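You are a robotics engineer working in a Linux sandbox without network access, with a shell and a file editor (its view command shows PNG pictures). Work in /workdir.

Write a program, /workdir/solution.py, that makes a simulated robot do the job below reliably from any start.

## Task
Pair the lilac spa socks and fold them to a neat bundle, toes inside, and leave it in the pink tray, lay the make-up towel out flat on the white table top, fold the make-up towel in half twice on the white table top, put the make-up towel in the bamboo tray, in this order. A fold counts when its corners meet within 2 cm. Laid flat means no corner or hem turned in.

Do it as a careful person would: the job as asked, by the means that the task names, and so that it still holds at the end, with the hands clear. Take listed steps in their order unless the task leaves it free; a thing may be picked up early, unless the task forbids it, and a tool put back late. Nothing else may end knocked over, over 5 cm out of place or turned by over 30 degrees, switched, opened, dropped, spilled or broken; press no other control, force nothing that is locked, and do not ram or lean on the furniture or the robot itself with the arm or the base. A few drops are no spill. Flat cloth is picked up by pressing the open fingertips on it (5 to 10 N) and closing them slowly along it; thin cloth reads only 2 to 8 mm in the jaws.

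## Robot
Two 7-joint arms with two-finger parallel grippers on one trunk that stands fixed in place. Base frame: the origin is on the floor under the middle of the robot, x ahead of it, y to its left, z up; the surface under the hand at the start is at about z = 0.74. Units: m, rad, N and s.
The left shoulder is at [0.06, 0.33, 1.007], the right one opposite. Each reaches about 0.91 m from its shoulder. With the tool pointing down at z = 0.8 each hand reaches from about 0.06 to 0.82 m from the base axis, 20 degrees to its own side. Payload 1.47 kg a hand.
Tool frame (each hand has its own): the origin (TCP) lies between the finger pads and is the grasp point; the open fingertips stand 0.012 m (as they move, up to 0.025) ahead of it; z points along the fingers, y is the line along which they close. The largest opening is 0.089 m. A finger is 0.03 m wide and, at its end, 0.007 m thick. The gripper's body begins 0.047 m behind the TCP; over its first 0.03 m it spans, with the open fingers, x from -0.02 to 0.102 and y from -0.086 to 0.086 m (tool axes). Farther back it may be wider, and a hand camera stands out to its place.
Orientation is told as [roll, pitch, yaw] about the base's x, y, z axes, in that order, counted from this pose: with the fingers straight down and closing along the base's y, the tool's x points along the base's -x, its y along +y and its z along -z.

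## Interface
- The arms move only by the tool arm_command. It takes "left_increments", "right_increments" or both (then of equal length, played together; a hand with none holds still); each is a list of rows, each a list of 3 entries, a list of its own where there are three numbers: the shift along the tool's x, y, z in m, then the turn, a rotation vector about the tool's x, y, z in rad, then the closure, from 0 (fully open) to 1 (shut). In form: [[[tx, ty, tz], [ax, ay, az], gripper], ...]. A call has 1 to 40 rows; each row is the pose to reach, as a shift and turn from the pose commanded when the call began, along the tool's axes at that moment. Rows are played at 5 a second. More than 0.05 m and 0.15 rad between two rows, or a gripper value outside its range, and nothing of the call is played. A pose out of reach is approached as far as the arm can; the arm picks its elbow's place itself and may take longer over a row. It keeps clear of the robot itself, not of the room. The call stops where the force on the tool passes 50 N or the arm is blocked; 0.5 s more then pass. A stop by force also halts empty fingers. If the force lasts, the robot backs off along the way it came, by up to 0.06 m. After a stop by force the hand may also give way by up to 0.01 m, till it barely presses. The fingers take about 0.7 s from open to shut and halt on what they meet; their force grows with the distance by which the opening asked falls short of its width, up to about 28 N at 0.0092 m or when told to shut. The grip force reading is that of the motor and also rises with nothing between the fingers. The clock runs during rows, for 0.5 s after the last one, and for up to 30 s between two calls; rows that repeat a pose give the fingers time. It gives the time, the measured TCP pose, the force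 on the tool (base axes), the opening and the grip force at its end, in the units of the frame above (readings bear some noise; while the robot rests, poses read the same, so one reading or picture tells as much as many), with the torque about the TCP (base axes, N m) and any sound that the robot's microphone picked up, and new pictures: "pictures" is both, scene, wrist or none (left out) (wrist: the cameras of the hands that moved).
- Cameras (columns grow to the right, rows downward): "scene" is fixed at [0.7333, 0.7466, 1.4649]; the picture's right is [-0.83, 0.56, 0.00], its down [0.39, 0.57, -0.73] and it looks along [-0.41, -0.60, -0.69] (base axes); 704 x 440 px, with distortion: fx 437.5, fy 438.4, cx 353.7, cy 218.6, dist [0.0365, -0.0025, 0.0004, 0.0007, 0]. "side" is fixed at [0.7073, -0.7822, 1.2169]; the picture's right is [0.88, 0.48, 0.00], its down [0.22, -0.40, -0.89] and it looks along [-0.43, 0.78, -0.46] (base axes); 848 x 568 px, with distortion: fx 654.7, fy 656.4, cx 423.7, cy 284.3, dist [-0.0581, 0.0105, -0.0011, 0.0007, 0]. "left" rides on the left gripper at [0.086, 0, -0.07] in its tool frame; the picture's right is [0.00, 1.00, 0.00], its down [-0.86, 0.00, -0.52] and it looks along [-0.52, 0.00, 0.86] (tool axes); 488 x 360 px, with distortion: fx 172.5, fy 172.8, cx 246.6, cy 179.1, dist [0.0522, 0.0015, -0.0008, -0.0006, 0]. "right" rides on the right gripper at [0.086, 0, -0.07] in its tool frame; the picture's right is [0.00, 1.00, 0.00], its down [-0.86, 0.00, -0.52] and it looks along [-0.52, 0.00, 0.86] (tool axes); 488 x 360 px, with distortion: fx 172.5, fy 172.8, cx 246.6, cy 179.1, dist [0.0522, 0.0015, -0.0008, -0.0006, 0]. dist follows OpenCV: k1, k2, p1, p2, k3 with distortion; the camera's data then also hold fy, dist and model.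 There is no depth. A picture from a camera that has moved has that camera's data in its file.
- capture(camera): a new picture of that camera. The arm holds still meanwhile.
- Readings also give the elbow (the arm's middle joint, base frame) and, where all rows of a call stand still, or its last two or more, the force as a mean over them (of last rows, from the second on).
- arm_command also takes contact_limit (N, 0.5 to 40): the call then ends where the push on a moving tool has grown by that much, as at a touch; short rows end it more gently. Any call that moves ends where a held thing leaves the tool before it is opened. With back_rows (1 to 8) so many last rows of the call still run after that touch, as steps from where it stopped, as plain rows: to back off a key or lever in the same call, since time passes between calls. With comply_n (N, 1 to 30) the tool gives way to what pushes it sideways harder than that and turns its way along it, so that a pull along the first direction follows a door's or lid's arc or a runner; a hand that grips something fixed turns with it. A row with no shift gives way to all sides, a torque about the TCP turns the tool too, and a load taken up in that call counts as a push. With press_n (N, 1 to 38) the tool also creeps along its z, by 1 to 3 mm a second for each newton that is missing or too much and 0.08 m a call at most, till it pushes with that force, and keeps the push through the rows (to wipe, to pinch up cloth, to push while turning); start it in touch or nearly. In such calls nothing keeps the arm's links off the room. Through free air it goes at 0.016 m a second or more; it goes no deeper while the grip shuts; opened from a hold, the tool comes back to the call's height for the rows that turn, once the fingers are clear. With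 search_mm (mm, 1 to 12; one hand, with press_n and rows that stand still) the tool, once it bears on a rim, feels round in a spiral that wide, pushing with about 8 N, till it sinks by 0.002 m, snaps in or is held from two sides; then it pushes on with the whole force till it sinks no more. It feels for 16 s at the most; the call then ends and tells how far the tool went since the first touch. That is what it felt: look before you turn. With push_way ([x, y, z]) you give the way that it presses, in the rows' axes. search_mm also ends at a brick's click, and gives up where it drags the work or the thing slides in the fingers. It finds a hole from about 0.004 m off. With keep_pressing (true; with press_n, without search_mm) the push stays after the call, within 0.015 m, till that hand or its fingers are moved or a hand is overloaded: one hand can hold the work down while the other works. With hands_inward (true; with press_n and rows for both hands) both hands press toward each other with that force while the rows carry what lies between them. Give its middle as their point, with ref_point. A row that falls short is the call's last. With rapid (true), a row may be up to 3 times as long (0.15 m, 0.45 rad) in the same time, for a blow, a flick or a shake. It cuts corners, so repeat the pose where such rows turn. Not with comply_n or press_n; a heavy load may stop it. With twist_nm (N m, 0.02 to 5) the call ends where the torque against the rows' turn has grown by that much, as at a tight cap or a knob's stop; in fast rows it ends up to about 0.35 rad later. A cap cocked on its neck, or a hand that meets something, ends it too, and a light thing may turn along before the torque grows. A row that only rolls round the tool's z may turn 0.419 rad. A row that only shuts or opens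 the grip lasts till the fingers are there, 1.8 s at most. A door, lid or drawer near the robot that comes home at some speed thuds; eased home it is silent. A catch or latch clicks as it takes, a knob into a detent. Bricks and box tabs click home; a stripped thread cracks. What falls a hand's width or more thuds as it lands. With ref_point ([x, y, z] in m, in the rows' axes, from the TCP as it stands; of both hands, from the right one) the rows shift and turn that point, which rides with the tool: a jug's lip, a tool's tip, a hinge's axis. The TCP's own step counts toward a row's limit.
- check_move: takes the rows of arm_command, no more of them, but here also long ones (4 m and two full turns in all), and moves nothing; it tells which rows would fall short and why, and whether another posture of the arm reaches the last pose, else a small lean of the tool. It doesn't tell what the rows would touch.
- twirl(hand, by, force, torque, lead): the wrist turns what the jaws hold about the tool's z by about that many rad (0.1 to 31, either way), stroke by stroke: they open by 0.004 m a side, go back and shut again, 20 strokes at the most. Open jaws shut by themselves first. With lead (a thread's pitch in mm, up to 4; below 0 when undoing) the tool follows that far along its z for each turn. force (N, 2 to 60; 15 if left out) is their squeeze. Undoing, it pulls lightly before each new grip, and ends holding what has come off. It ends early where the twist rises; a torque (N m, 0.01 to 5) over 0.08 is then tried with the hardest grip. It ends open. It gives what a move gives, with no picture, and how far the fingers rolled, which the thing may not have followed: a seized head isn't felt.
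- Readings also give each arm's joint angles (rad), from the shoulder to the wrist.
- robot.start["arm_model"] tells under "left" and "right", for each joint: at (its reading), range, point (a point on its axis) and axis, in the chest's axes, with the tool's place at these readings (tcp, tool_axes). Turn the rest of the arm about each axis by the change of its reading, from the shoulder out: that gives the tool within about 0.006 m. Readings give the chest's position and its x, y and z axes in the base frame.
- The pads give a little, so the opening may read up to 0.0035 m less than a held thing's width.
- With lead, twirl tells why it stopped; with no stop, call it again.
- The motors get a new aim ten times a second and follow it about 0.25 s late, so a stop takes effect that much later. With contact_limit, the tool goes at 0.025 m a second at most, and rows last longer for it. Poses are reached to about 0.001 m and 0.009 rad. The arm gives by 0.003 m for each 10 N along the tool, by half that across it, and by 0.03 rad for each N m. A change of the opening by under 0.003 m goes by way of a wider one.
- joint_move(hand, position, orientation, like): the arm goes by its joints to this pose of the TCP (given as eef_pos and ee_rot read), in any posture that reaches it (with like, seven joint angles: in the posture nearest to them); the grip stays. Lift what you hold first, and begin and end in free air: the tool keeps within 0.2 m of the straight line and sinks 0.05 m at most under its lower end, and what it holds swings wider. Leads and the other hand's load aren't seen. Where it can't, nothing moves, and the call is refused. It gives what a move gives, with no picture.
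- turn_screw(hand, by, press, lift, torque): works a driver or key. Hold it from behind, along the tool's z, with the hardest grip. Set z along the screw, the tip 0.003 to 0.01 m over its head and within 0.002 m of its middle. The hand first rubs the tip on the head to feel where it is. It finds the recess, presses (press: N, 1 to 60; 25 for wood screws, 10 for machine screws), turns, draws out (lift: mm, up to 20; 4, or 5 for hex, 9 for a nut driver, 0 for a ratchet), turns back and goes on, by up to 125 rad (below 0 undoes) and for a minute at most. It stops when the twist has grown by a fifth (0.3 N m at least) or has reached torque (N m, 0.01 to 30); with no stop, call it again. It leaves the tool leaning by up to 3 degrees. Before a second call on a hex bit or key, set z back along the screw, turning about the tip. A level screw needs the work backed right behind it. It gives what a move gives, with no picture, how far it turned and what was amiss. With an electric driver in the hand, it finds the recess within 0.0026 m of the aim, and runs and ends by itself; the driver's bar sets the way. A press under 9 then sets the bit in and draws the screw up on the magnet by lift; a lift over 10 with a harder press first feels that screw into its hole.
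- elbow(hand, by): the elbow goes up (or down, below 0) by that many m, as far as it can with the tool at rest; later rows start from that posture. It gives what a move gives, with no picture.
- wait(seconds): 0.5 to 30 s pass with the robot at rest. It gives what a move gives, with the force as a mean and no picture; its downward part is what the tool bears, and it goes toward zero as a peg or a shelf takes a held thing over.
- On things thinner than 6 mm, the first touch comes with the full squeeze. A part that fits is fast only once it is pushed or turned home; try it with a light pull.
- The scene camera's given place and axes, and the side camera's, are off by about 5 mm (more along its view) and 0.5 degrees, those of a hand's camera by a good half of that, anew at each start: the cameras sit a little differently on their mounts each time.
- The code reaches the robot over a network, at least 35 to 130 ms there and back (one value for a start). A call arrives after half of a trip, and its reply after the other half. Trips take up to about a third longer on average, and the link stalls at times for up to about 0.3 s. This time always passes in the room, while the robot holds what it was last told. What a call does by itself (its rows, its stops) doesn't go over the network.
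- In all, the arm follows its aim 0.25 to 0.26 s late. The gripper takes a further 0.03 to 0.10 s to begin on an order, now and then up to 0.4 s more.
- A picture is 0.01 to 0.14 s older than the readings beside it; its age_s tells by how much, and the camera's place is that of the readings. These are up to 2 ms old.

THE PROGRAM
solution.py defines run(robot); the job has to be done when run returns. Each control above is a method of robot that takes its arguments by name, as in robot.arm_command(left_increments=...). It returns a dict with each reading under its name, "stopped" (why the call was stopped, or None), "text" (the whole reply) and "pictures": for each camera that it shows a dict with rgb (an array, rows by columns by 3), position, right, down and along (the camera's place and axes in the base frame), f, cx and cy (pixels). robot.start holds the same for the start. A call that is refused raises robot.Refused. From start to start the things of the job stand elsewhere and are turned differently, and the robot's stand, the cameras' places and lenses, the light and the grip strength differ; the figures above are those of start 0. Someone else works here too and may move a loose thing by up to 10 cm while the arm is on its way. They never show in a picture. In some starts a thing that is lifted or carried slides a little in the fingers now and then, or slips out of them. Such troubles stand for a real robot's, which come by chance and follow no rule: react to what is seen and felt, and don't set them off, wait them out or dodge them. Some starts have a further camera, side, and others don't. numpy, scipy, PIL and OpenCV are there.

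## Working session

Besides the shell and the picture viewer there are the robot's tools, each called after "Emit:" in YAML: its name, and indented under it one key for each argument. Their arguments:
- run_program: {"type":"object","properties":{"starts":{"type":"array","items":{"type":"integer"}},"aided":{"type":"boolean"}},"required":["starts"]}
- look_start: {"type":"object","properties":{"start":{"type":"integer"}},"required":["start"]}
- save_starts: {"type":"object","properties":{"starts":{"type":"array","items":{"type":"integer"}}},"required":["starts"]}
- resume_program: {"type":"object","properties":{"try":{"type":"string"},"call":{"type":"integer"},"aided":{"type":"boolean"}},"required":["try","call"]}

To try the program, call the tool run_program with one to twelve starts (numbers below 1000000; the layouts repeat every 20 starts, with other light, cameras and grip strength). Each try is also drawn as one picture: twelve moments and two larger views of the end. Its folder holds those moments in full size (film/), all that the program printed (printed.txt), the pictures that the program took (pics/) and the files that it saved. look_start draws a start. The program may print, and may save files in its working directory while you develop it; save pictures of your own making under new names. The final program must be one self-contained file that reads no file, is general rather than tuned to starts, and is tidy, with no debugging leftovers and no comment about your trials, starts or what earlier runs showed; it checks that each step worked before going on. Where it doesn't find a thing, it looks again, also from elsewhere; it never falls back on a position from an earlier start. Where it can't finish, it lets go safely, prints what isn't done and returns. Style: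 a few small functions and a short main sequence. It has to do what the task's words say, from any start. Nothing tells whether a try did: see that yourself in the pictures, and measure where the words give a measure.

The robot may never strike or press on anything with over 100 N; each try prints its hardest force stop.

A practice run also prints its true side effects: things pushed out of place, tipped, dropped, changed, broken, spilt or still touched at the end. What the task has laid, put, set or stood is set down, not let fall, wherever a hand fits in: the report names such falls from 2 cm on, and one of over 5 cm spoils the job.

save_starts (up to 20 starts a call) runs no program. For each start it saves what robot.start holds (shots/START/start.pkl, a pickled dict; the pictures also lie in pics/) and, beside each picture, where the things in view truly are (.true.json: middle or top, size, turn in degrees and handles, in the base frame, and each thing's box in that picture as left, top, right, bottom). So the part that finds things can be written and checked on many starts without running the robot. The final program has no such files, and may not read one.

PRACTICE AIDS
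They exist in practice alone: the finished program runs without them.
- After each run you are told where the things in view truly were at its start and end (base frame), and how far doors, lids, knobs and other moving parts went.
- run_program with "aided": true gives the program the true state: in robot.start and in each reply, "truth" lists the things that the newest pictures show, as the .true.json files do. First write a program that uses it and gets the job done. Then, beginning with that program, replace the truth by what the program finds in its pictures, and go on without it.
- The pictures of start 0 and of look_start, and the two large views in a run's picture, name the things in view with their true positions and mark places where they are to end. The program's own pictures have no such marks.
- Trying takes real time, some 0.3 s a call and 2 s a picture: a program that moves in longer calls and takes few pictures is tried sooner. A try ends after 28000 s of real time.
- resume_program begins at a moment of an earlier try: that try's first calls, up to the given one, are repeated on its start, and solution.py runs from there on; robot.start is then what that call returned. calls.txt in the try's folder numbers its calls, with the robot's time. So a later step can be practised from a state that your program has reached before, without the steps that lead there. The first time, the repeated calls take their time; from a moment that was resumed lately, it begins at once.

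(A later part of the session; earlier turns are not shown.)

```bash
cd /workdir; mkdir -p dev; cat > dev/mont.py <<'E'
import pickle,numpy as np,cv2,sys
def mont(ims,cols,scale=1.0):
    h=max(i.shape[0] for i in ims); w=max(i.shape[1] for i in ims)
    rows=(len(ims)+cols-1)//cols
    o=np.zeros((rows*h,cols*w,3),np.uint8)
    for k,i in enumerate(ims):
        if i.ndim==2: i=cv2.cvtColor(i,cv2.COLOR_GRAY2BGR)
        o[k//cols*h:k//cols*h+i.shape[0],k%cols*w:k%cols*w+i.shape[1]]=i
    return cv2.resize(o,None,fx=scale,fy=scale,interpolation=cv2.INTER_AREA if scale<1 else cv2.INTER_CUBIC)
if __name__=='__main__':
  for a in range(0,20,6):
    ims=[]
    for s in range(a,min(a+6,20)):
        d=pickle.load(open(f'shots/{s}/start.pkl','rb'))
        i=d['pictures']['scene']['rgb'][...,::-1].copy()
        cv2.putText(i,str(s),(10,30),0,1,(0,0,255),2)
        ims.append(i)
    cv2.imwrite(f'dev/m{a}.png',mont(ims,2))
E
python3 dev/mont.py
python3 - <<'E'
import json,pickle,numpy as np
for s in range(20):
    d=pickle.load(open(f'shots/{s}/start.pkl','rb'))
    print('==',s,list(d['pictures']),d['pictures']['scene']['position'],d['pictures']['scene']['f'],d['left_eef_pos'],d['right_eef_pos'],d['chest position'],d['chest axes'][0])
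    for t in json.load(open(f'shots/{s}/pics/000_scene.true.json'))['things']:
        t.pop('box',None); print('  ',t)
E
```

```text
== 0 ['scene', 'right', 'left', 'side'] [0.7333 0.7466 1.4649] 437.5 [0.4539, 0.0905, 1.0338] [0.4165, -0.2019, 1.0204] [-0.0, -0.0, 1.007] [1.0, 0.0004, 0.0]
   {'name': 'pink tray', 'top': [0.316, 0.382, 0.746], 'size': [0.201, 0.181], 'yaw': -83.0}
   {'name': 'lilac spa sock', 'centre': [0.583, -0.013, 0.743], 'corners': [[0.473, -0.167, 0.746], [0.533, -0.179, 0.745], [0.64, 0.181, 0.742], [0.56, 0.167, 0.745]], 'top_z': 0.75}
   {'name': 'lilac spa sock', 'centre': [0.325, 0.016, 0.743], 'corners': [[0.261, 0.208, 0.742], [0.382, -0.148, 0.745], [0.442, -0.133, 0.746], [0.341, 0.197, 0.745]], 'top_z': 0.75}
   {'name': 'make-up towel', 'centre': [0.328, -0.29, 0.761], 'corners': [[0.19, -0.246, 0.743], [0.366, -0.405, 0.768], [0.416, -0.3, 0.748], [0.297, -0.163, 0.752]], 'top_z': 0.804}
   {'name': 'white table top', 'top': [0.584, -0.1, 0.74], 'size': [1.33, 0.79], 'yaw': -90.0}
   {'name': 'bamboo tray', 'top': [0.569, 0.375, 0.746], 'size': [0.291, 0.211], 'yaw': -90.0}
   {'name': 'bamboo tray', 'centre': [0.569, 0.375, 0.757], 'size': [0.305, 0.225, 0.035], 'yaw': -90.0, 'tilt': 0, 'foot_top_z': [0.74, 0.775]}
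   {'name': 'pink tray', 'centre': [0.316, 0.382, 0.757], 'size': [0.215, 0.195, 0.035], 'yaw': -83.0, 'tilt': 0, 'foot_top_z': [0.74, 0.775]}
== 1 ['scene', 'right', 'left', 'side'] [0.7886 0.6728 1.6809] 371.2 [0.449, 0.1116, 1.0308] [0.3928, -0.2442, 1.0752] [0.0001, 0.0001, 1.007] [1.0, 0.0004, 0.0]
   {'name': 'pink tray', 'top': [0.357, 0.403, 0.746], 'size': [0.201, 0.181], 'yaw': -109.0}
   {'name': 'lilac spa sock', 'centre': [0.535, 0.038, 0.743], 'corners': [[0.469, 0.228, 0.742], [0.594, -0.125, 0.745], [0.653, -0.11, 0.746], [0.549, 0.219, 0.745]], 'top_z': 0.75}
   {'name': 'lilac spa sock', 'centre': [0.373, 0.011, 0.743], 'corners': [[0.257, -0.139, 0.746], [0.317, -0.153, 0.745], [0.436, 0.203, 0.742], [0.356, 0.192, 0.745]], 'top_z': 0.75}
   {'name': 'make-up towel', 'centre': [0.355, -0.297, 0.761], 'corners': [[0.218, -0.281, 0.743], [0.393, -0.41, 0.769], [0.442, -0.248, 0.746], [0.32, -0.178, 0.758]], 'top_z': 0.806}
   {'name': 'white table top', 'top': [0.584, -0.1, 0.74], 'size': [1.33, 0.79], 'yaw': -90.0}
   {'name': 'bamboo tray', 'top': [0.772, 0.425, 0.746], 'size': [0.291, 0.211], 'yaw': -84.0}
   {'name': 'pink tray', 'centre': [0.357, 0.403, 0.757], 'size': [0.215, 0.195, 0.035], 'yaw': -109.0, 'tilt': 0, 'foot_top_z': [0.74, 0.775]}
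== 2 ['scene', 'right', 'left', 'side'] [0.7177 1.1534 1.9273] 464.6 [0.4307, 0.1689, 1.0072] [0.4325, -0.1647, 0.9999] [0.0001, -0.0, 1.0071] [1.0, 0.0004, 0.0]
   {'name': 'pink tray', 'top': [0.41, 0.383, 0.746], 'size': [0.201, 0.181], 'yaw': -92.0}
   {'name': 'lilac spa sock', 'centre': [0.633, 0.057, 0.743], 'corners': [[0.524, -0.098, 0.745], [0.584, -0.11, 0.745], [0.689, 0.251, 0.742], [0.609, 0.236, 0.745]], 'top_z': 0.75}
   {'name': 'lilac spa sock', 'centre': [0.376, 0.061, 0.743], 'corners': [[0.307, 0.251, 0.742], [0.436, -0.101, 0.745], [0.495, -0.086, 0.746], [0.387, 0.242, 0.745]], 'top_z': 0.75}
   {'name': 'make-up towel', 'centre': [0.399, -0.264, 0.761], 'corners': [[0.265, -0.258, 0.743], [0.429, -0.38, 0.77], [0.487, -0.216, 0.746], [0.361, -0.148, 0.759]], 'top_z': 0.808}
   {'name': 'white table top', 'top': [0.634, -0.05, 0.74], 'size': [1.33, 0.79], 'yaw': -90.0}
   {'name': 'bamboo tray', 'top': [0.836, 0.583, 0.746], 'size': [0.291, 0.211], 'yaw': 107.0}
   {'name': 'pink tray', 'centre': [0.41, 0.383, 0.757], 'size': [0.215, 0.195, 0.035], 'yaw': -92.0, 'tilt': 0, 'foot_top_z': [0.74, 0.775]}
   {'name': 'folded blue t-shirt', 'centre': [0.438, -0.534, 0.769], 'size': [0.286, 0.372, 0.02], 'yaw': -89.0, 'tilt': 0, 'foot_top_z': [0.76, 0.779]}
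   {'name': 'folded grey t-shirt', 'centre': [0.455, -0.529, 0.749], 'size': [0.286, 0.372, 0.02], 'yaw': -91.0, 'tilt': 0, 'foot_top_z': [0.736, 0.762]}
== 3 ['scene', 'right', 'left', 'side'] [0.827  0.7922 1.5323] 455.6 [0.4473, 0.1192, 1.0209] [0.4042, -0.2253, 1.0776] [-0.0001, -0.0001, 1.0069] [1.0, 0.0004, 0.0]
   {'name': 'pink tray', 'top': [0.361, 0.381, 0.746], 'size': [0.201, 0.181], 'yaw': -85.0}
   {'name': 'lilac spa sock', 'centre': [0.424, 0.012, 0.743], 'corners': [[0.341, -0.158, 0.746], [0.402, -0.16, 0.745], [0.448, 0.212, 0.742], [0.372, 0.185, 0.745]], 'top_z': 0.75}
   {'name': 'lilac spa sock', 'centre': [0.634, 0.017, 0.743], 'corners': [[0.551, -0.153, 0.746], [0.612, -0.155, 0.745], [0.658, 0.218, 0.742], [0.582, 0.191, 0.745]], 'top_z': 0.75}
   {'name': 'make-up towel', 'centre': [0.44, -0.282, 0.762], 'corners': [[0.307, -0.281, 0.743], [0.47, -0.396, 0.771], [0.528, -0.236, 0.746], [0.398, -0.169, 0.758]], 'top_z': 0.806}
   {'name': 'white table top', 'top': [0.634, -0.1, 0.74], 'size': [1.33, 0.79], 'yaw': -90.0}
   {'name': 'bamboo tray', 'top': [0.619, 0.375, 0.746], 'size': [0.291, 0.211], 'yaw': -90.0}
   {'name': 'pink tray', 'centre': [0.361, 0.381, 0.757], 'size': [0.215, 0.195, 0.035], 'yaw': -85.0, 'tilt': 0, 'foot_top_z': [0.74, 0.775]}
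   {'name': 'bamboo tray', 'centre': [0.619, 0.375, 0.757], 'size': [0.305, 0.225, 0.035], 'yaw': -90.0, 'tilt': 0, 'foot_top_z': [0.74, 0.775]}
== 4 ['scene', 'right', 'left', 'side'] [0.2115 0.917  1.3741] 431.3 [0.439, 0.146, 1.0194] [0.4927, -0.2066, 0.9807] [0.0001, -0.0, 1.0071] [1.0, 0.0, 0.0]
   {'name': 'pink tray', 'top': [0.379, 0.394, 0.746], 'size': [0.201, 0.181], 'yaw': -92.0}
   {'name': 'lilac spa sock', 'centre': [0.336, 0.062, 0.743], 'corners': [[0.255, -0.123, 0.742], [0.336, -0.12, 0.745], [0.465, 0.2, 0.746], [0.407, 0.22, 0.745]], 'top_z': 0.75}
   {'name': 'lilac spa sock', 'centre': [0.614, 0.103, 0.743], 'corners': [[0.526, -0.079, 0.742], [0.607, -0.079, 0.745], [0.748, 0.236, 0.746], [0.69, 0.258, 0.745]], 'top_z': 0.75}
   {'name': 'make-up towel', 'centre': [0.383, -0.247, 0.761], 'corners': [[0.248, -0.247, 0.743], [0.42, -0.358, 0.77], [0.444, -0.154, 0.746], [0.322, -0.144, 0.756]], 'top_z': 0.808}
   {'name': 'white table top', 'top': [0.634, -0.05, 0.74], 'size': [1.33, 0.79], 'yaw': -90.0}
   {'name': 'bamboo tray', 'top': [0.619, 0.425, 0.746], 'size': [0.291, 0.211], 'yaw': -90.0}
   {'name': 'pink tray', 'centre': [0.379, 0.394, 0.757], 'size': [0.215, 0.195, 0.035], 'yaw': -92.0, 'tilt': 0, 'foot_top_z': [0.74, 0.775]}
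   {'name': 'folded blue t-shirt', 'centre': [0.438, -0.534, 0.769], 'size': [0.286, 0.372, 0.02], 'yaw': -89.0, 'tilt': 0, 'foot_top_z': [0.76, 0.779]}
   {'name': 'folded grey t-shirt', 'centre': [0.455, -0.529, 0.749], 'size': [0.286, 0.372, 0.02], 'yaw': -91.0, 'tilt': 0, 'foot_top_z': [0.736, 0.762]}
   {'name': 'bamboo tray', 'centre': [0.619, 0.425, 0.757], 'size': [0.305, 0.225, 0.035], 'yaw': -90.0, 'tilt': 0, 'foot_top_z': [0.74, 0.775]}
   {'name': 'green t-shirt', 'centre': [0.762, -0.491, 0.785], 'corners': [[0.67, -0.381, 0.764], [0.681, -0.617, 0.75], [0.824, -0.597, 0.765], [0.812, -0.379, 0.831]], 'top_z': 0.876}
== 5 ['scene', 'right', 'left', 'side'] [0.6644 0.7162 1.6171] 439.2 [0.3884, 0.0507, 1.0502] [0.4253, -0.2825, 1.0512] [0.0, 0.0, 1.0072] [1.0, 0.0004, 0.0]
   {'name': 'pink tray', 'top': [0.332, 0.287, 0.746], 'size': [0.201, 0.181], 'yaw': -92.0}
   {'name': 'lilac spa sock', 'centre': [0.373, -0.049, 0.743], 'corners': [[0.269, 0.109, 0.746], [0.344, -0.228, 0.745], [0.423, -0.244, 0.742], [0.329, 0.119, 0.745]], 'top_z': 0.75}
   {'name': 'lilac spa sock', 'centre': [0.584, -0.047, 0.743], 'corners': [[0.49, 0.117, 0.746], [0.543, -0.224, 0.745], [0.621, -0.246, 0.742], [0.551, 0.123, 0.745]], 'top_z': 0.75}
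   {'name': 'make-up towel', 'centre': [0.348, -0.364, 0.762], 'corners': [[0.216, -0.368, 0.743], [0.381, -0.479, 0.769], [0.437, -0.316, 0.746], [0.305, -0.253, 0.757]], 'top_z': 0.806}
   {'name': 'white table top', 'top': [0.584, -0.15, 0.74], 'size': [1.33, 0.79], 'yaw': -90.0}
   {'name': 'bamboo tray', 'top': [0.574, 0.326, 0.746], 'size': [0.291, 0.211], 'yaw': -91.0}
   {'name': 'pink tray', 'centre': [0.332, 0.287, 0.757], 'size': [0.215, 0.195, 0.035], 'yaw': -92.0, 'tilt': 0, 'foot_top_z': [0.74, 0.775]}
   {'name': 'bamboo tray', 'centre': [0.574, 0.326, 0.757], 'size': [0.305, 0.225, 0.035], 'yaw': -91.0, 'tilt': 0, 'foot_top_z': [0.74, 0.775]}
== 6 ['scene', 'right', 'left', 'side'] [0.3784 0.8424 1.6576] 352.1 [0.4432, 0.1332, 0.9893] [0.4095, -0.2153, 1.0832] [-0.0, 0.0001, 1.0072] [1.0, 0.0004, 0.0]
   {'name': 'pink tray', 'top': [0.354, 0.369, 0.746], 'size': [0.201, 0.181], 'yaw': -76.0}
   {'name': 'lilac spa sock', 'centre': [0.583, 0.002, 0.743], 'corners': [[0.481, 0.161, 0.746], [0.552, -0.177, 0.745], [0.631, -0.194, 0.742], [0.541, 0.17, 0.745]], 'top_z': 0.75}
   {'name': 'lilac spa sock', 'centre': [0.325, 0.031, 0.743], 'corners': [[0.259, -0.16, 0.742], [0.34, -0.15, 0.745], [0.443, 0.179, 0.746], [0.384, 0.194, 0.745]], 'top_z': 0.75}
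   {'name': 'make-up towel', 'centre': [0.367, -0.295, 0.761], 'corners': [[0.236, -0.3, 0.743], [0.403, -0.408, 0.769], [0.454, -0.245, 0.745], [0.321, -0.183, 0.758]], 'top_z': 0.806}
   {'name': 'white table top', 'top': [0.584, -0.1, 0.74], 'size': [1.33, 0.79], 'yaw': -90.0}
   {'name': 'bamboo tray', 'top': [0.797, 0.491, 0.746], 'size': [0.291, 0.211], 'yaw': -117.0}
   {'name': 'pink tray', 'centre': [0.354, 0.369, 0.757], 'size': [0.215, 0.195, 0.035], 'yaw': -76.0, 'tilt': 0, 'foot_top_z': [0.74, 0.775]}
== 7 ['scene', 'right', 'left', 'side'] [ 0.6704 -0.7662  1.4248] 430.0 [0.4375, 0.1507, 1.0586] [0.3592, -0.1552, 1.0923] [0.0, -0.0001, 1.007] [1.0, 0.0, 0.0]
   {'name': 'pink tray', 'top': [0.372, 0.402, 0.746], 'size': [0.201, 0.181], 'yaw': -102.0}
   {'name': 'lilac spa sock', 'centre': [0.286, 0.047, 0.743], 'corners': [[0.195, -0.133, 0.742], [0.276, -0.134, 0.745], [0.422, 0.179, 0.746], [0.365, 0.201, 0.745]], 'top_z': 0.75}
   {'name': 'lilac spa sock', 'centre': [0.564, 0.059, 0.743], 'corners': [[0.488, -0.128, 0.742], [0.569, -0.122, 0.745], [0.689, 0.201, 0.746], [0.631, 0.219, 0.745]], 'top_z': 0.75}
   {'name': 'make-up towel', 'centre': [0.37, -0.296, 0.762], 'corners': [[0.259, -0.313, 0.743], [0.408, -0.412, 0.769], [0.459, -0.25, 0.747], [0.333, -0.172, 0.75]], 'top_z': 0.805}
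   {'name': 'white table top', 'top': [0.584, -0.1, 0.74], 'size': [1.33, 0.79], 'yaw': -90.0}
   {'name': 'bamboo tray', 'top': [0.77, 0.42, 0.746], 'size': [0.291, 0.211], 'yaw': 123.0}
   {'name': 'pink tray', 'centre': [0.372, 0.402, 0.757], 'size': [0.215, 0.195, 0.035], 'yaw': -102.0, 'tilt': 0, 'foot_top_z': [0.74, 0.775]}
== 8 ['scene', 'right', 'left', 'side'] [0.8303 0.7323 1.645 ] 365.3 [0.4298, 0.1719, 1.0029] [0.4586, -0.2292, 1.0127] [-0.0001, -0.0, 1.0069] [1.0, 0.0004, 0.0]
   {'name': 'pink tray', 'top': [0.37, 0.374, 0.746], 'size': [0.201, 0.181], 'yaw': -96.0}
   {'name': 'lilac spa sock', 'centre': [0.324, 0.071, 0.743], 'corners': [[0.293, -0.129, 0.742], [0.37, -0.105, 0.745], [0.413, 0.238, 0.746], [0.352, 0.242, 0.745]], 'top_z': 0.75}
   {'name': 'lilac spa sock', 'centre': [0.584, 0.1, 0.743], 'corners': [[0.489, 0.264, 0.746], [0.543, -0.077, 0.745], [0.621, -0.098, 0.742], [0.55, 0.27, 0.745]], 'top_z': 0.75}
   {'name': 'make-up towel', 'centre': [0.362, -0.248, 0.761], 'corners': [[0.229, -0.25, 0.743], [0.4, -0.359, 0.77], [0.422, -0.155, 0.746], [0.316, -0.135, 0.759]], 'top_z': 0.806}
   {'name': 'white table top', 'top': [0.584, -0.05, 0.74], 'size': [1.33, 0.79], 'yaw': -90.0}
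   {'name': 'bamboo tray', 'top': [0.755, 0.486, 0.746], 'size': [0.291, 0.211], 'yaw': -91.0}
   {'name': 'pink tray', 'centre': [0.37, 0.374, 0.757], 'size': [0.215, 0.195, 0.035], 'yaw': -96.0, 'tilt': 0, 'foot_top_z': [0.74, 0.775]}
   {'name': 'folded blue t-shirt', 'centre': [0.388, -0.534, 0.769], 'size': [0.286, 0.372, 0.02], 'yaw': -89.0, 'tilt': 0, 'foot_top_z': [0.76, 0.779]}
   {'name': 'folded grey t-shirt', 'centre': [0.405, -0.529, 0.749], 'size': [0.286, 0.372, 0.02], 'yaw': -91.0, 'tilt': 0, 'foot_top_z': [0.736, 0.762]}
   {'name': 'green t-shirt', 'centre': [0.712, -0.49, 0.785], 'corners': [[0.62, -0.38, 0.764], [0.631, -0.616, 0.75], [0.774, -0.597, 0.765], [0.763, -0.379, 0.831]], 'top_z': 0.876}
== 9 ['scene', 'right', 'left', 'side'] [ 0.7756 -0.3823  1.7398] 383.8 [0.4712, 0.2331, 0.9955] [0.4296, -0.1725, 1.0447] [0.0, 0.0001, 1.0068] [1.0, 0.0004, 0.0]
   {'name': 'pink tray', 'top': [0.319, 0.4, 0.746], 'size': [0.201, 0.181], 'yaw': -87.0}
   {'name': 'lilac spa sock', 'centre': [0.324, 0.077, 0.743], 'corners': [[0.289, 0.275, 0.742], [0.356, -0.094, 0.745], [0.417, -0.089, 0.746], [0.367, 0.253, 0.745]], 'top_z': 0.75}
   {'name': 'lilac spa sock', 'centre': [0.583, 0.076, 0.743], 'corners': [[0.479, -0.082, 0.746], [0.54, -0.092, 0.745], [0.633, 0.271, 0.743], [0.554, 0.255, 0.745]], 'top_z': 0.75}
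   {'name': 'make-up towel', 'centre': [0.347, -0.238, 0.762], 'corners': [[0.216, -0.237, 0.743], [0.376, -0.353, 0.768], [0.436, -0.192, 0.745], [0.307, -0.124, 0.757]], 'top_z': 0.806}
   {'name': 'white table top', 'top': [0.584, -0.05, 0.74], 'size': [1.33, 0.79], 'yaw': -90.0}
   {'name': 'bamboo tray', 'top': [0.569, 0.425, 0.746], 'size': [0.291, 0.211], 'yaw': -90.0}
   {'name': 'bamboo tray', 'centre': [0.569, 0.425, 0.757], 'size': [0.305, 0.225, 0.035], 'yaw': -90.0, 'tilt': 0, 'foot_top_z': [0.74, 0.775]}
   {'name': 'pink tray', 'centre': [0.319, 0.4, 0.757], 'size': [0.215, 0.195, 0.035], 'yaw': -87.0, 'tilt': 0, 'foot_top_z': [0.74, 0.775]}
== 10 ['scene', 'right', 'left', 'side'] [ 0.813  -0.4618  1.656 ] 350.6 [0.4687, 0.2565, 1.0102] [0.448, -0.1157, 1.0267] [-0.0, -0.0001, 1.0069] [1.0, 0.0, 0.0]
   {'name': 'pink tray', 'top': [0.35, 0.438, 0.746], 'size': [0.201, 0.181], 'yaw': -88.0}
   {'name': 'lilac spa sock', 'centre': [0.341, 0.145, 0.743], 'corners': [[0.255, -0.038, 0.742], [0.336, -0.036, 0.745], [0.472, 0.281, 0.746], [0.415, 0.302, 0.745]], 'top_z': 0.75}
   {'name': 'lilac spa sock', 'centre': [0.585, 0.097, 0.743], 'corners': [[0.534, 0.293, 0.742], [0.63, -0.07, 0.745], [0.69, -0.06, 0.746], [0.613, 0.277, 0.745]], 'top_z': 0.75}
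   {'name': 'make-up towel', 'centre': [0.422, -0.197, 0.762], 'corners': [[0.316, -0.229, 0.744], [0.46, -0.315, 0.765], [0.508, -0.148, 0.747], [0.383, -0.075, 0.752]], 'top_z': 0.806}
   {'name': 'white table top', 'top': [0.634, 0.0, 0.74], 'size': [1.33, 0.79], 'yaw': -90.0}
   {'name': 'bamboo tray', 'top': [0.619, 0.475, 0.746], 'size': [0.291, 0.211], 'yaw': -90.0}
   {'name': 'pink tray', 'centre': [0.35, 0.438, 0.757], 'size': [0.215, 0.195, 0.035], 'yaw': -88.0, 'tilt': 0, 'foot_top_z': [0.74, 0.775]}
   {'name': 'bamboo tray', 'centre': [0.619, 0.475, 0.757], 'size': [0.305, 0.225, 0.035], 'yaw': -90.0, 'tilt': 0, 'foot_top_z': [0.74, 0.775]}
== 11 ['scene', 'right', 'left', 'side'] [0.4965 0.8715 1.4729] 388.2 [0.4324, 0.165, 1.0059] [0.4324, -0.1649, 1.0112] [-0.0001, -0.0001, 1.007] [1.0, 0.0004, 0.0]
   {'name': 'pink tray', 'top': [0.315, 0.428, 0.746], 'size': [0.201, 0.181], 'yaw': -95.0}
   {'name': 'lilac spa sock', 'centre': [0.584, 0.079, 0.742], 'corners': [[0.496, 0.247, 0.745], [0.536, -0.096, 0.744], [0.614, -0.12, 0.742], [0.557, 0.25, 0.745]], 'top_z': 0.75}
   {'name': 'lilac spa sock', 'centre': [0.573, 0.105, 0.744], 'corners': [[0.482, -0.074, 0.742], [0.562, -0.074, 0.752], [0.71, 0.233, 0.745], [0.653, 0.256, 0.745]], 'top_z': 0.754}
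   {'name': 'make-up towel', 'centre': [0.332, -0.243, 0.761], 'corners': [[0.201, -0.243, 0.743], [0.361, -0.357, 0.771], [0.42, -0.198, 0.745], [0.292, -0.13, 0.757]], 'top_z': 0.807}
   {'name': 'white table top', 'top': [0.584, -0.05, 0.74], 'size': [1.33, 0.79], 'yaw': -90.0}
   {'name': 'bamboo tray', 'top': [0.569, 0.425, 0.746], 'size': [0.291, 0.211], 'yaw': -90.0}
   {'name': 'pink tray', 'centre': [0.315, 0.428, 0.757], 'size': [0.215, 0.195, 0.035], 'yaw': -95.0, 'tilt': 0, 'foot_top_z': [0.74, 0.775]}
   {'name': 'bamboo tray', 'centre': [0.569, 0.425, 0.757], 'size': [0.305, 0.225, 0.035], 'yaw': -90.0, 'tilt': 0, 'foot_top_z': [0.74, 0.775]}
   {'name': 'folded blue t-shirt', 'centre': [0.388, -0.534, 0.769], 'size': [0.286, 0.372, 0.02], 'yaw': -89.0, 'tilt': 0, 'foot_top_z': [0.76, 0.779]}
   {'name': 'folded grey t-shirt', 'centre': [0.405, -0.529, 0.749], 'size': [0.286, 0.372, 0.02], 'yaw': -91.0, 'tilt': 0, 'foot_top_z': [0.736, 0.762]}
== 12 ['scene', 'right', 'left', 'side'] [ 0.8405 -0.3993  1.7273] 333.7 [0.4223, 0.1894, 1.0278] [0.4243, -0.1848, 1.0051] [-0.0001, 0.0, 1.0069] [1.0, 0.0004, 0.0]
   {'name': 'pink tray', 'top': [0.35, 0.409, 0.746], 'size': [0.201, 0.181], 'yaw': -90.0}
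   {'name': 'lilac spa sock', 'centre': [0.424, 0.085, 0.743], 'corners': [[0.337, -0.083, 0.745], [0.398, -0.087, 0.745], [0.452, 0.285, 0.742], [0.375, 0.26, 0.745]], 'top_z': 0.75}
   {'name': 'lilac spa sock', 'centre': [0.633, 0.06, 0.743], 'corners': [[0.518, -0.091, 0.746], [0.578, -0.105, 0.745], [0.695, 0.252, 0.742], [0.615, 0.241, 0.745]], 'top_z': 0.75}
   {'name': 'make-up towel', 'centre': [0.413, -0.216, 0.761], 'corners': [[0.282, -0.208, 0.743], [0.435, -0.331, 0.77], [0.506, -0.176, 0.746], [0.379, -0.1, 0.757]], 'top_z': 0.805}
   {'name': 'white table top', 'top': [0.634, -0.05, 0.74], 'size': [1.33, 0.79], 'yaw': -90.0}
   {'name': 'bamboo tray', 'top': [0.625, 0.433, 0.746], 'size': [0.291, 0.211], 'yaw': -92.0}
   {'name': 'pink tray', 'centre': [0.35, 0.409, 0.757], 'size': [0.215, 0.195, 0.035], 'yaw': -90.0, 'tilt': 0, 'foot_top_z': [0.74, 0.775]}
   {'name': 'folded blue t-shirt', 'centre': [0.438, -0.534, 0.769], 'size': [0.286, 0.372, 0.02], 'yaw': -89.0, 'tilt': 0, 'foot_top_z': [0.76, 0.779]}
   {'name': 'bamboo tray', 'centre': [0.625, 0.433, 0.757], 'size': [0.305, 0.225, 0.035], 'yaw': -92.0, 'tilt': 0, 'foot_top_z': [0.74, 0.775]}
   {'name': 'folded grey t-shirt', 'centre': [0.455, -0.529, 0.749], 'size': [0.286, 0.372, 0.02], 'yaw': -91.0, 'tilt': 0, 'foot_top_z': [0.736, 0.762]}
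== 13 ['scene', 'right', 'left', 'side'] [ 0.8154 -0.5909  1.5816] 357.3 [0.4197, 0.1948, 1.0563] [0.4135, -0.2075, 1.0392] [0.0002, 0.0, 1.0069] [1.0, 0.0004, 0.0]
   {'name': 'pink tray', 'top': [0.371, 0.422, 0.746], 'size': [0.201, 0.181], 'yaw': -86.0}
   {'name': 'lilac spa sock', 'centre': [0.423, 0.071, 0.743], 'corners': [[0.305, -0.078, 0.746], [0.364, -0.093, 0.745], [0.489, 0.261, 0.742], [0.409, 0.252, 0.745]], 'top_z': 0.75}
   {'name': 'lilac spa sock', 'centre': [0.584, 0.036, 0.743], 'corners': [[0.558, 0.236, 0.742], [0.608, -0.136, 0.745], [0.669, -0.133, 0.746], [0.634, 0.21, 0.745]], 'top_z': 0.75}
   {'name': 'make-up towel', 'centre': [0.407, -0.253, 0.761], 'corners': [[0.27, -0.253, 0.743], [0.446, -0.364, 0.77], [0.469, -0.162, 0.746], [0.36, -0.141, 0.758]], 'top_z': 0.806}
   {'name': 'white table top', 'top': [0.634, -0.05, 0.74], 'size': [1.33, 0.79], 'yaw': -90.0}
   {'name': 'bamboo tray', 'top': [0.619, 0.425, 0.746], 'size': [0.291, 0.211], 'yaw': -90.0}
   {'name': 'pink tray', 'centre': [0.371, 0.422, 0.757], 'size': [0.215, 0.195, 0.035], 'yaw': -86.0, 'tilt': 0, 'foot_top_z': [0.74, 0.775]}
   {'name': 'folded blue t-shirt', 'centre': [0.438, -0.534, 0.769], 'size': [0.286, 0.372, 0.02], 'yaw': -89.0, 'tilt': 0, 'foot_top_z': [0.76, 0.779]}
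   {'name': 'folded grey t-shirt', 'centre': [0.455, -0.529, 0.749], 'size': [0.286, 0.372, 0.02], 'yaw': -91.0, 'tilt': 0, 'foot_top_z': [0.736, 0.762]}
   {'name': 'bamboo tray', 'centre': [0.619, 0.425, 0.757], 'size': [0.305, 0.225, 0.035], 'yaw': -90.0, 'tilt': 0, 'foot_top_z': [0.74, 0.775]}
== 14 ['scene', 'right', 'left', 'side'] [0.6639 0.9348 1.6971] 342.4 [0.3829, 0.2596, 1.0847] [0.3836, -0.0783, 1.0833] [0.0001, -0.0002, 1.007] [1.0, 0.0, 0.0]
   {'name': 'pink tray', 'top': [0.34, 0.474, 0.746], 'size': [0.201, 0.181], 'yaw': -106.0}
   {'name': 'lilac spa sock', 'centre': [0.283, 0.133, 0.743], 'corners': [[0.192, -0.047, 0.742], [0.273, -0.048, 0.745], [0.419, 0.264, 0.746], [0.362, 0.287, 0.745]], 'top_z': 0.75}
   {'name': 'lilac spa sock', 'centre': [0.559, 0.155, 0.743], 'corners': [[0.469, -0.026, 0.742], [0.55, -0.027, 0.745], [0.694, 0.287, 0.746], [0.637, 0.31, 0.745]], 'top_z': 0.75}
   {'name': 'make-up towel', 'centre': [0.373, -0.199, 0.762], 'corners': [[0.241, -0.202, 0.743], [0.407, -0.311, 0.768], [0.459, -0.151, 0.746], [0.328, -0.086, 0.755]], 'top_z': 0.805}
   {'name': 'white table top', 'top': [0.584, 0.0, 0.74], 'size': [1.33, 0.79], 'yaw': -90.0}
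   {'name': 'bamboo tray', 'top': [0.704, 0.654, 0.746], 'size': [0.291, 0.211], 'yaw': -81.0}
   {'name': 'pink tray', 'centre': [0.34, 0.474, 0.757], 'size': [0.215, 0.195, 0.035], 'yaw': -106.0, 'tilt': 0, 'foot_top_z': [0.74, 0.775]}
== 15 ['scene', 'right', 'left', 'side'] [ 0.689  -0.7865  2.0324] 540.2 [0.4587, 0.0613, 0.9994] [0.4229, -0.3258, 1.0698] [-0.0001, -0.0002, 1.007] [1.0, 0.0004, 0.0]
   {'name': 'pink tray', 'top': [0.32, 0.311, 0.746], 'size': [0.201, 0.181], 'yaw': -92.0}
   {'name': 'lilac spa sock', 'centre': [0.534, -0.043, 0.742], 'corners': [[0.502, 0.156, 0.742], [0.562, -0.214, 0.745], [0.624, -0.21, 0.746], [0.58, 0.133, 0.745]], 'top_z': 0.75}
   {'name': 'lilac spa sock', 'centre': [0.574, 0.002, 0.744], 'corners': [[0.482, -0.176, 0.742], [0.562, -0.179, 0.749], [0.711, 0.133, 0.746], [0.655, 0.156, 0.745]], 'top_z': 0.753}
   {'name': 'make-up towel', 'centre': [0.315, -0.356, 0.761], 'corners': [[0.178, -0.343, 0.743], [0.353, -0.468, 0.769], [0.401, -0.306, 0.746], [0.278, -0.238, 0.759]], 'top_z': 0.806}
   {'name': 'white table top', 'top': [0.584, -0.15, 0.74], 'size': [1.33, 0.79], 'yaw': -90.0}
   {'name': 'bamboo tray', 'top': [0.764, 0.478, 0.746], 'size': [0.291, 0.211], 'yaw': -105.0}
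   {'name': 'pink tray', 'centre': [0.32, 0.311, 0.757], 'size': [0.215, 0.195, 0.035], 'yaw': -92.0, 'tilt': 0, 'foot_top_z': [0.74, 0.775]}
   {'name': 'folded blue t-shirt', 'centre': [0.388, -0.634, 0.769], 'size': [0.286, 0.372, 0.02], 'yaw': -89.0, 'tilt': 0, 'foot_top_z': [0.76, 0.779]}
   {'name': 'folded grey t-shirt', 'centre': [0.405, -0.629, 0.749], 'size': [0.286, 0.372, 0.02], 'yaw': -91.0, 'tilt': 0, 'foot_top_z': [0.736, 0.762]}
== 16 ['scene', 'right', 'left', 'side'] [ 0.8514 -0.9266  1.7782] 524.2 [0.3788, 0.0995, 1.0765] [0.391, -0.2473, 1.0686] [-0.0001, 0.0, 1.007] [1.0, 0.0004, 0.0]
   {'name': 'pink tray', 'top': [0.315, 0.375, 0.746], 'size': [0.201, 0.181], 'yaw': -89.0}
   {'name': 'lilac spa sock', 'centre': [0.324, 0.034, 0.743], 'corners': [[0.297, -0.166, 0.742], [0.374, -0.141, 0.745], [0.409, 0.203, 0.746], [0.348, 0.206, 0.745]], 'top_z': 0.75}
   {'name': 'lilac spa sock', 'centre': [0.583, 0.028, 0.743], 'corners': [[0.472, 0.182, 0.746], [0.561, -0.152, 0.745], [0.641, -0.165, 0.742], [0.532, 0.194, 0.745]], 'top_z': 0.75}
   {'name': 'make-up towel', 'centre': [0.349, -0.314, 0.761], 'corners': [[0.215, -0.308, 0.743], [0.379, -0.43, 0.77], [0.437, -0.266, 0.746], [0.311, -0.198, 0.759]], 'top_z': 0.808}
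   {'name': 'white table top', 'top': [0.584, -0.1, 0.74], 'size': [1.33, 0.79], 'yaw': -90.0}
   {'name': 'bamboo tray', 'top': [0.578, 0.378, 0.746], 'size': [0.291, 0.211], 'yaw': -93.0}
   {'name': 'pink tray', 'centre': [0.315, 0.375, 0.757], 'size': [0.215, 0.195, 0.035], 'yaw': -89.0, 'tilt': 0, 'foot_top_z': [0.74, 0.775]}
== 17 ['scene', 'right', 'left', 'side'] [ 0.81   -0.466   1.7078] 336.8 [0.4419, 0.1373, 1.059] [0.421, -0.192, 1.0156] [0.0, 0.0, 1.0071] [1.0, 0.0004, 0.0]
   {'name': 'pink tray', 'top': [0.384, 0.408, 0.746], 'size': [0.201, 0.181], 'yaw': -78.0}
   {'name': 'lilac spa sock', 'centre': [0.534, 0.021, 0.743], 'corners': [[0.49, 0.219, 0.742], [0.573, -0.148, 0.745], [0.634, -0.139, 0.746], [0.569, 0.2, 0.745]], 'top_z': 0.75}
   {'name': 'lilac spa sock', 'centre': [0.325, 0.04, 0.743], 'corners': [[0.261, 0.232, 0.742], [0.381, -0.124, 0.745], [0.441, -0.109, 0.746], [0.342, 0.221, 0.745]], 'top_z': 0.75}
   {'name': 'make-up towel', 'centre': [0.37, -0.287, 0.761], 'corners': [[0.236, -0.268, 0.743], [0.403, -0.401, 0.767], [0.456, -0.238, 0.747], [0.332, -0.16, 0.747]], 'top_z': 0.805}
   {'name': 'white table top', 'top': [0.584, -0.1, 0.74], 'size': [1.33, 0.79], 'yaw': -90.0}
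   {'name': 'bamboo tray', 'top': [0.781, 0.485, 0.746], 'size': [0.291, 0.211], 'yaw': -16.0}
   {'name': 'pink tray', 'centre': [0.384, 0.408, 0.757], 'size': [0.215, 0.195, 0.035], 'yaw': -78.0, 'tilt': 0, 'foot_top_z': [0.74, 0.775]}
== 18 ['scene', 'right', 'left', 'side'] [0.7693 0.7409 1.4683] 435.2 [0.4518, 0.1006, 1.0109] [0.4409, -0.2217, 1.0844] [-0.0001, 0.0, 1.007] [1.0, 0.0004, 0.0]
   {'name': 'pink tray', 'top': [0.301, 0.375, 0.746], 'size': [0.201, 0.181], 'yaw': -89.0}
   {'name': 'lilac spa sock', 'centre': [0.534, 0.033, 0.743], 'corners': [[0.49, 0.23, 0.742], [0.574, -0.136, 0.745], [0.635, -0.127, 0.746], [0.569, 0.212, 0.745]], 'top_z': 0.75}
   {'name': 'lilac spa sock', 'centre': [0.374, -0.007, 0.743], 'corners': [[0.29, -0.176, 0.746], [0.351, -0.178, 0.745], [0.4, 0.194, 0.742], [0.323, 0.168, 0.745]], 'top_z': 0.75}
   {'name': 'make-up towel', 'centre': [0.327, -0.312, 0.761], 'corners': [[0.216, -0.335, 0.743], [0.365, -0.429, 0.763], [0.414, -0.259, 0.747], [0.285, -0.188, 0.748]], 'top_z': 0.806}
   {'name': 'white table top', 'top': [0.584, -0.1, 0.74], 'size': [1.33, 0.79], 'yaw': -90.0}
   {'name': 'bamboo tray', 'top': [0.577, 0.383, 0.746], 'size': [0.291, 0.211], 'yaw': -92.0}
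   {'name': 'bamboo tray', 'centre': [0.577, 0.383, 0.757], 'size': [0.305, 0.225, 0.035], 'yaw': -92.0, 'tilt': 0, 'foot_top_z': [0.74, 0.775]}
   {'name': 'pink tray', 'centre': [0.301, 0.375, 0.757], 'size': [0.215, 0.195, 0.035], 'yaw': -89.0, 'tilt': 0, 'foot_top_z': [0.74, 0.775]}
== 19 ['scene', 'right', 'left', 'side'] [ 0.6831 -0.7037  1.6495] 414.6 [0.4584, 0.0616, 0.9913] [0.4366, -0.2614, 1.0132] [-0.0001, -0.0001, 1.0069] [1.0, 0.0004, 0.0]
   {'name': 'pink tray', 'top': [0.452, 0.338, 0.746], 'size': [0.201, 0.181], 'yaw': -124.0}
   {'name': 'lilac spa sock', 'centre': [0.584, -0.031, 0.743], 'corners': [[0.555, 0.169, 0.742], [0.61, -0.203, 0.745], [0.671, -0.199, 0.746], [0.632, 0.144, 0.745]], 'top_z': 0.75}
   {'name': 'lilac spa sock', 'centre': [0.423, -0.034, 0.743], 'corners': [[0.317, -0.191, 0.746], [0.378, -0.202, 0.745], [0.475, 0.161, 0.742], [0.396, 0.145, 0.745]], 'top_z': 0.75}
   {'name': 'make-up towel', 'centre': [0.38, -0.348, 0.762], 'corners': [[0.253, -0.34, 0.743], [0.414, -0.461, 0.77], [0.465, -0.3, 0.747], [0.337, -0.225, 0.748]], 'top_z': 0.802}
   {'name': 'white table top', 'top': [0.634, -0.15, 0.74], 'size': [1.33, 0.79], 'yaw': -90.0}
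   {'name': 'bamboo tray', 'top': [0.813, 0.493, 0.746], 'size': [0.291, 0.211], 'yaw': 33.0}
   {'name': 'pink tray', 'centre': [0.452, 0.338, 0.757], 'size': [0.215, 0.195, 0.035], 'yaw': -124.0, 'tilt': 0, 'foot_top_z': [0.74, 0.775]}
   {'name': 'folded blue t-shirt', 'centre': [0.438, -0.634, 0.769], 'size': [0.286, 0.372, 0.02], 'yaw': -89.0, 'tilt': 0, 'foot_top_z': [0.76, 0.779]}
```

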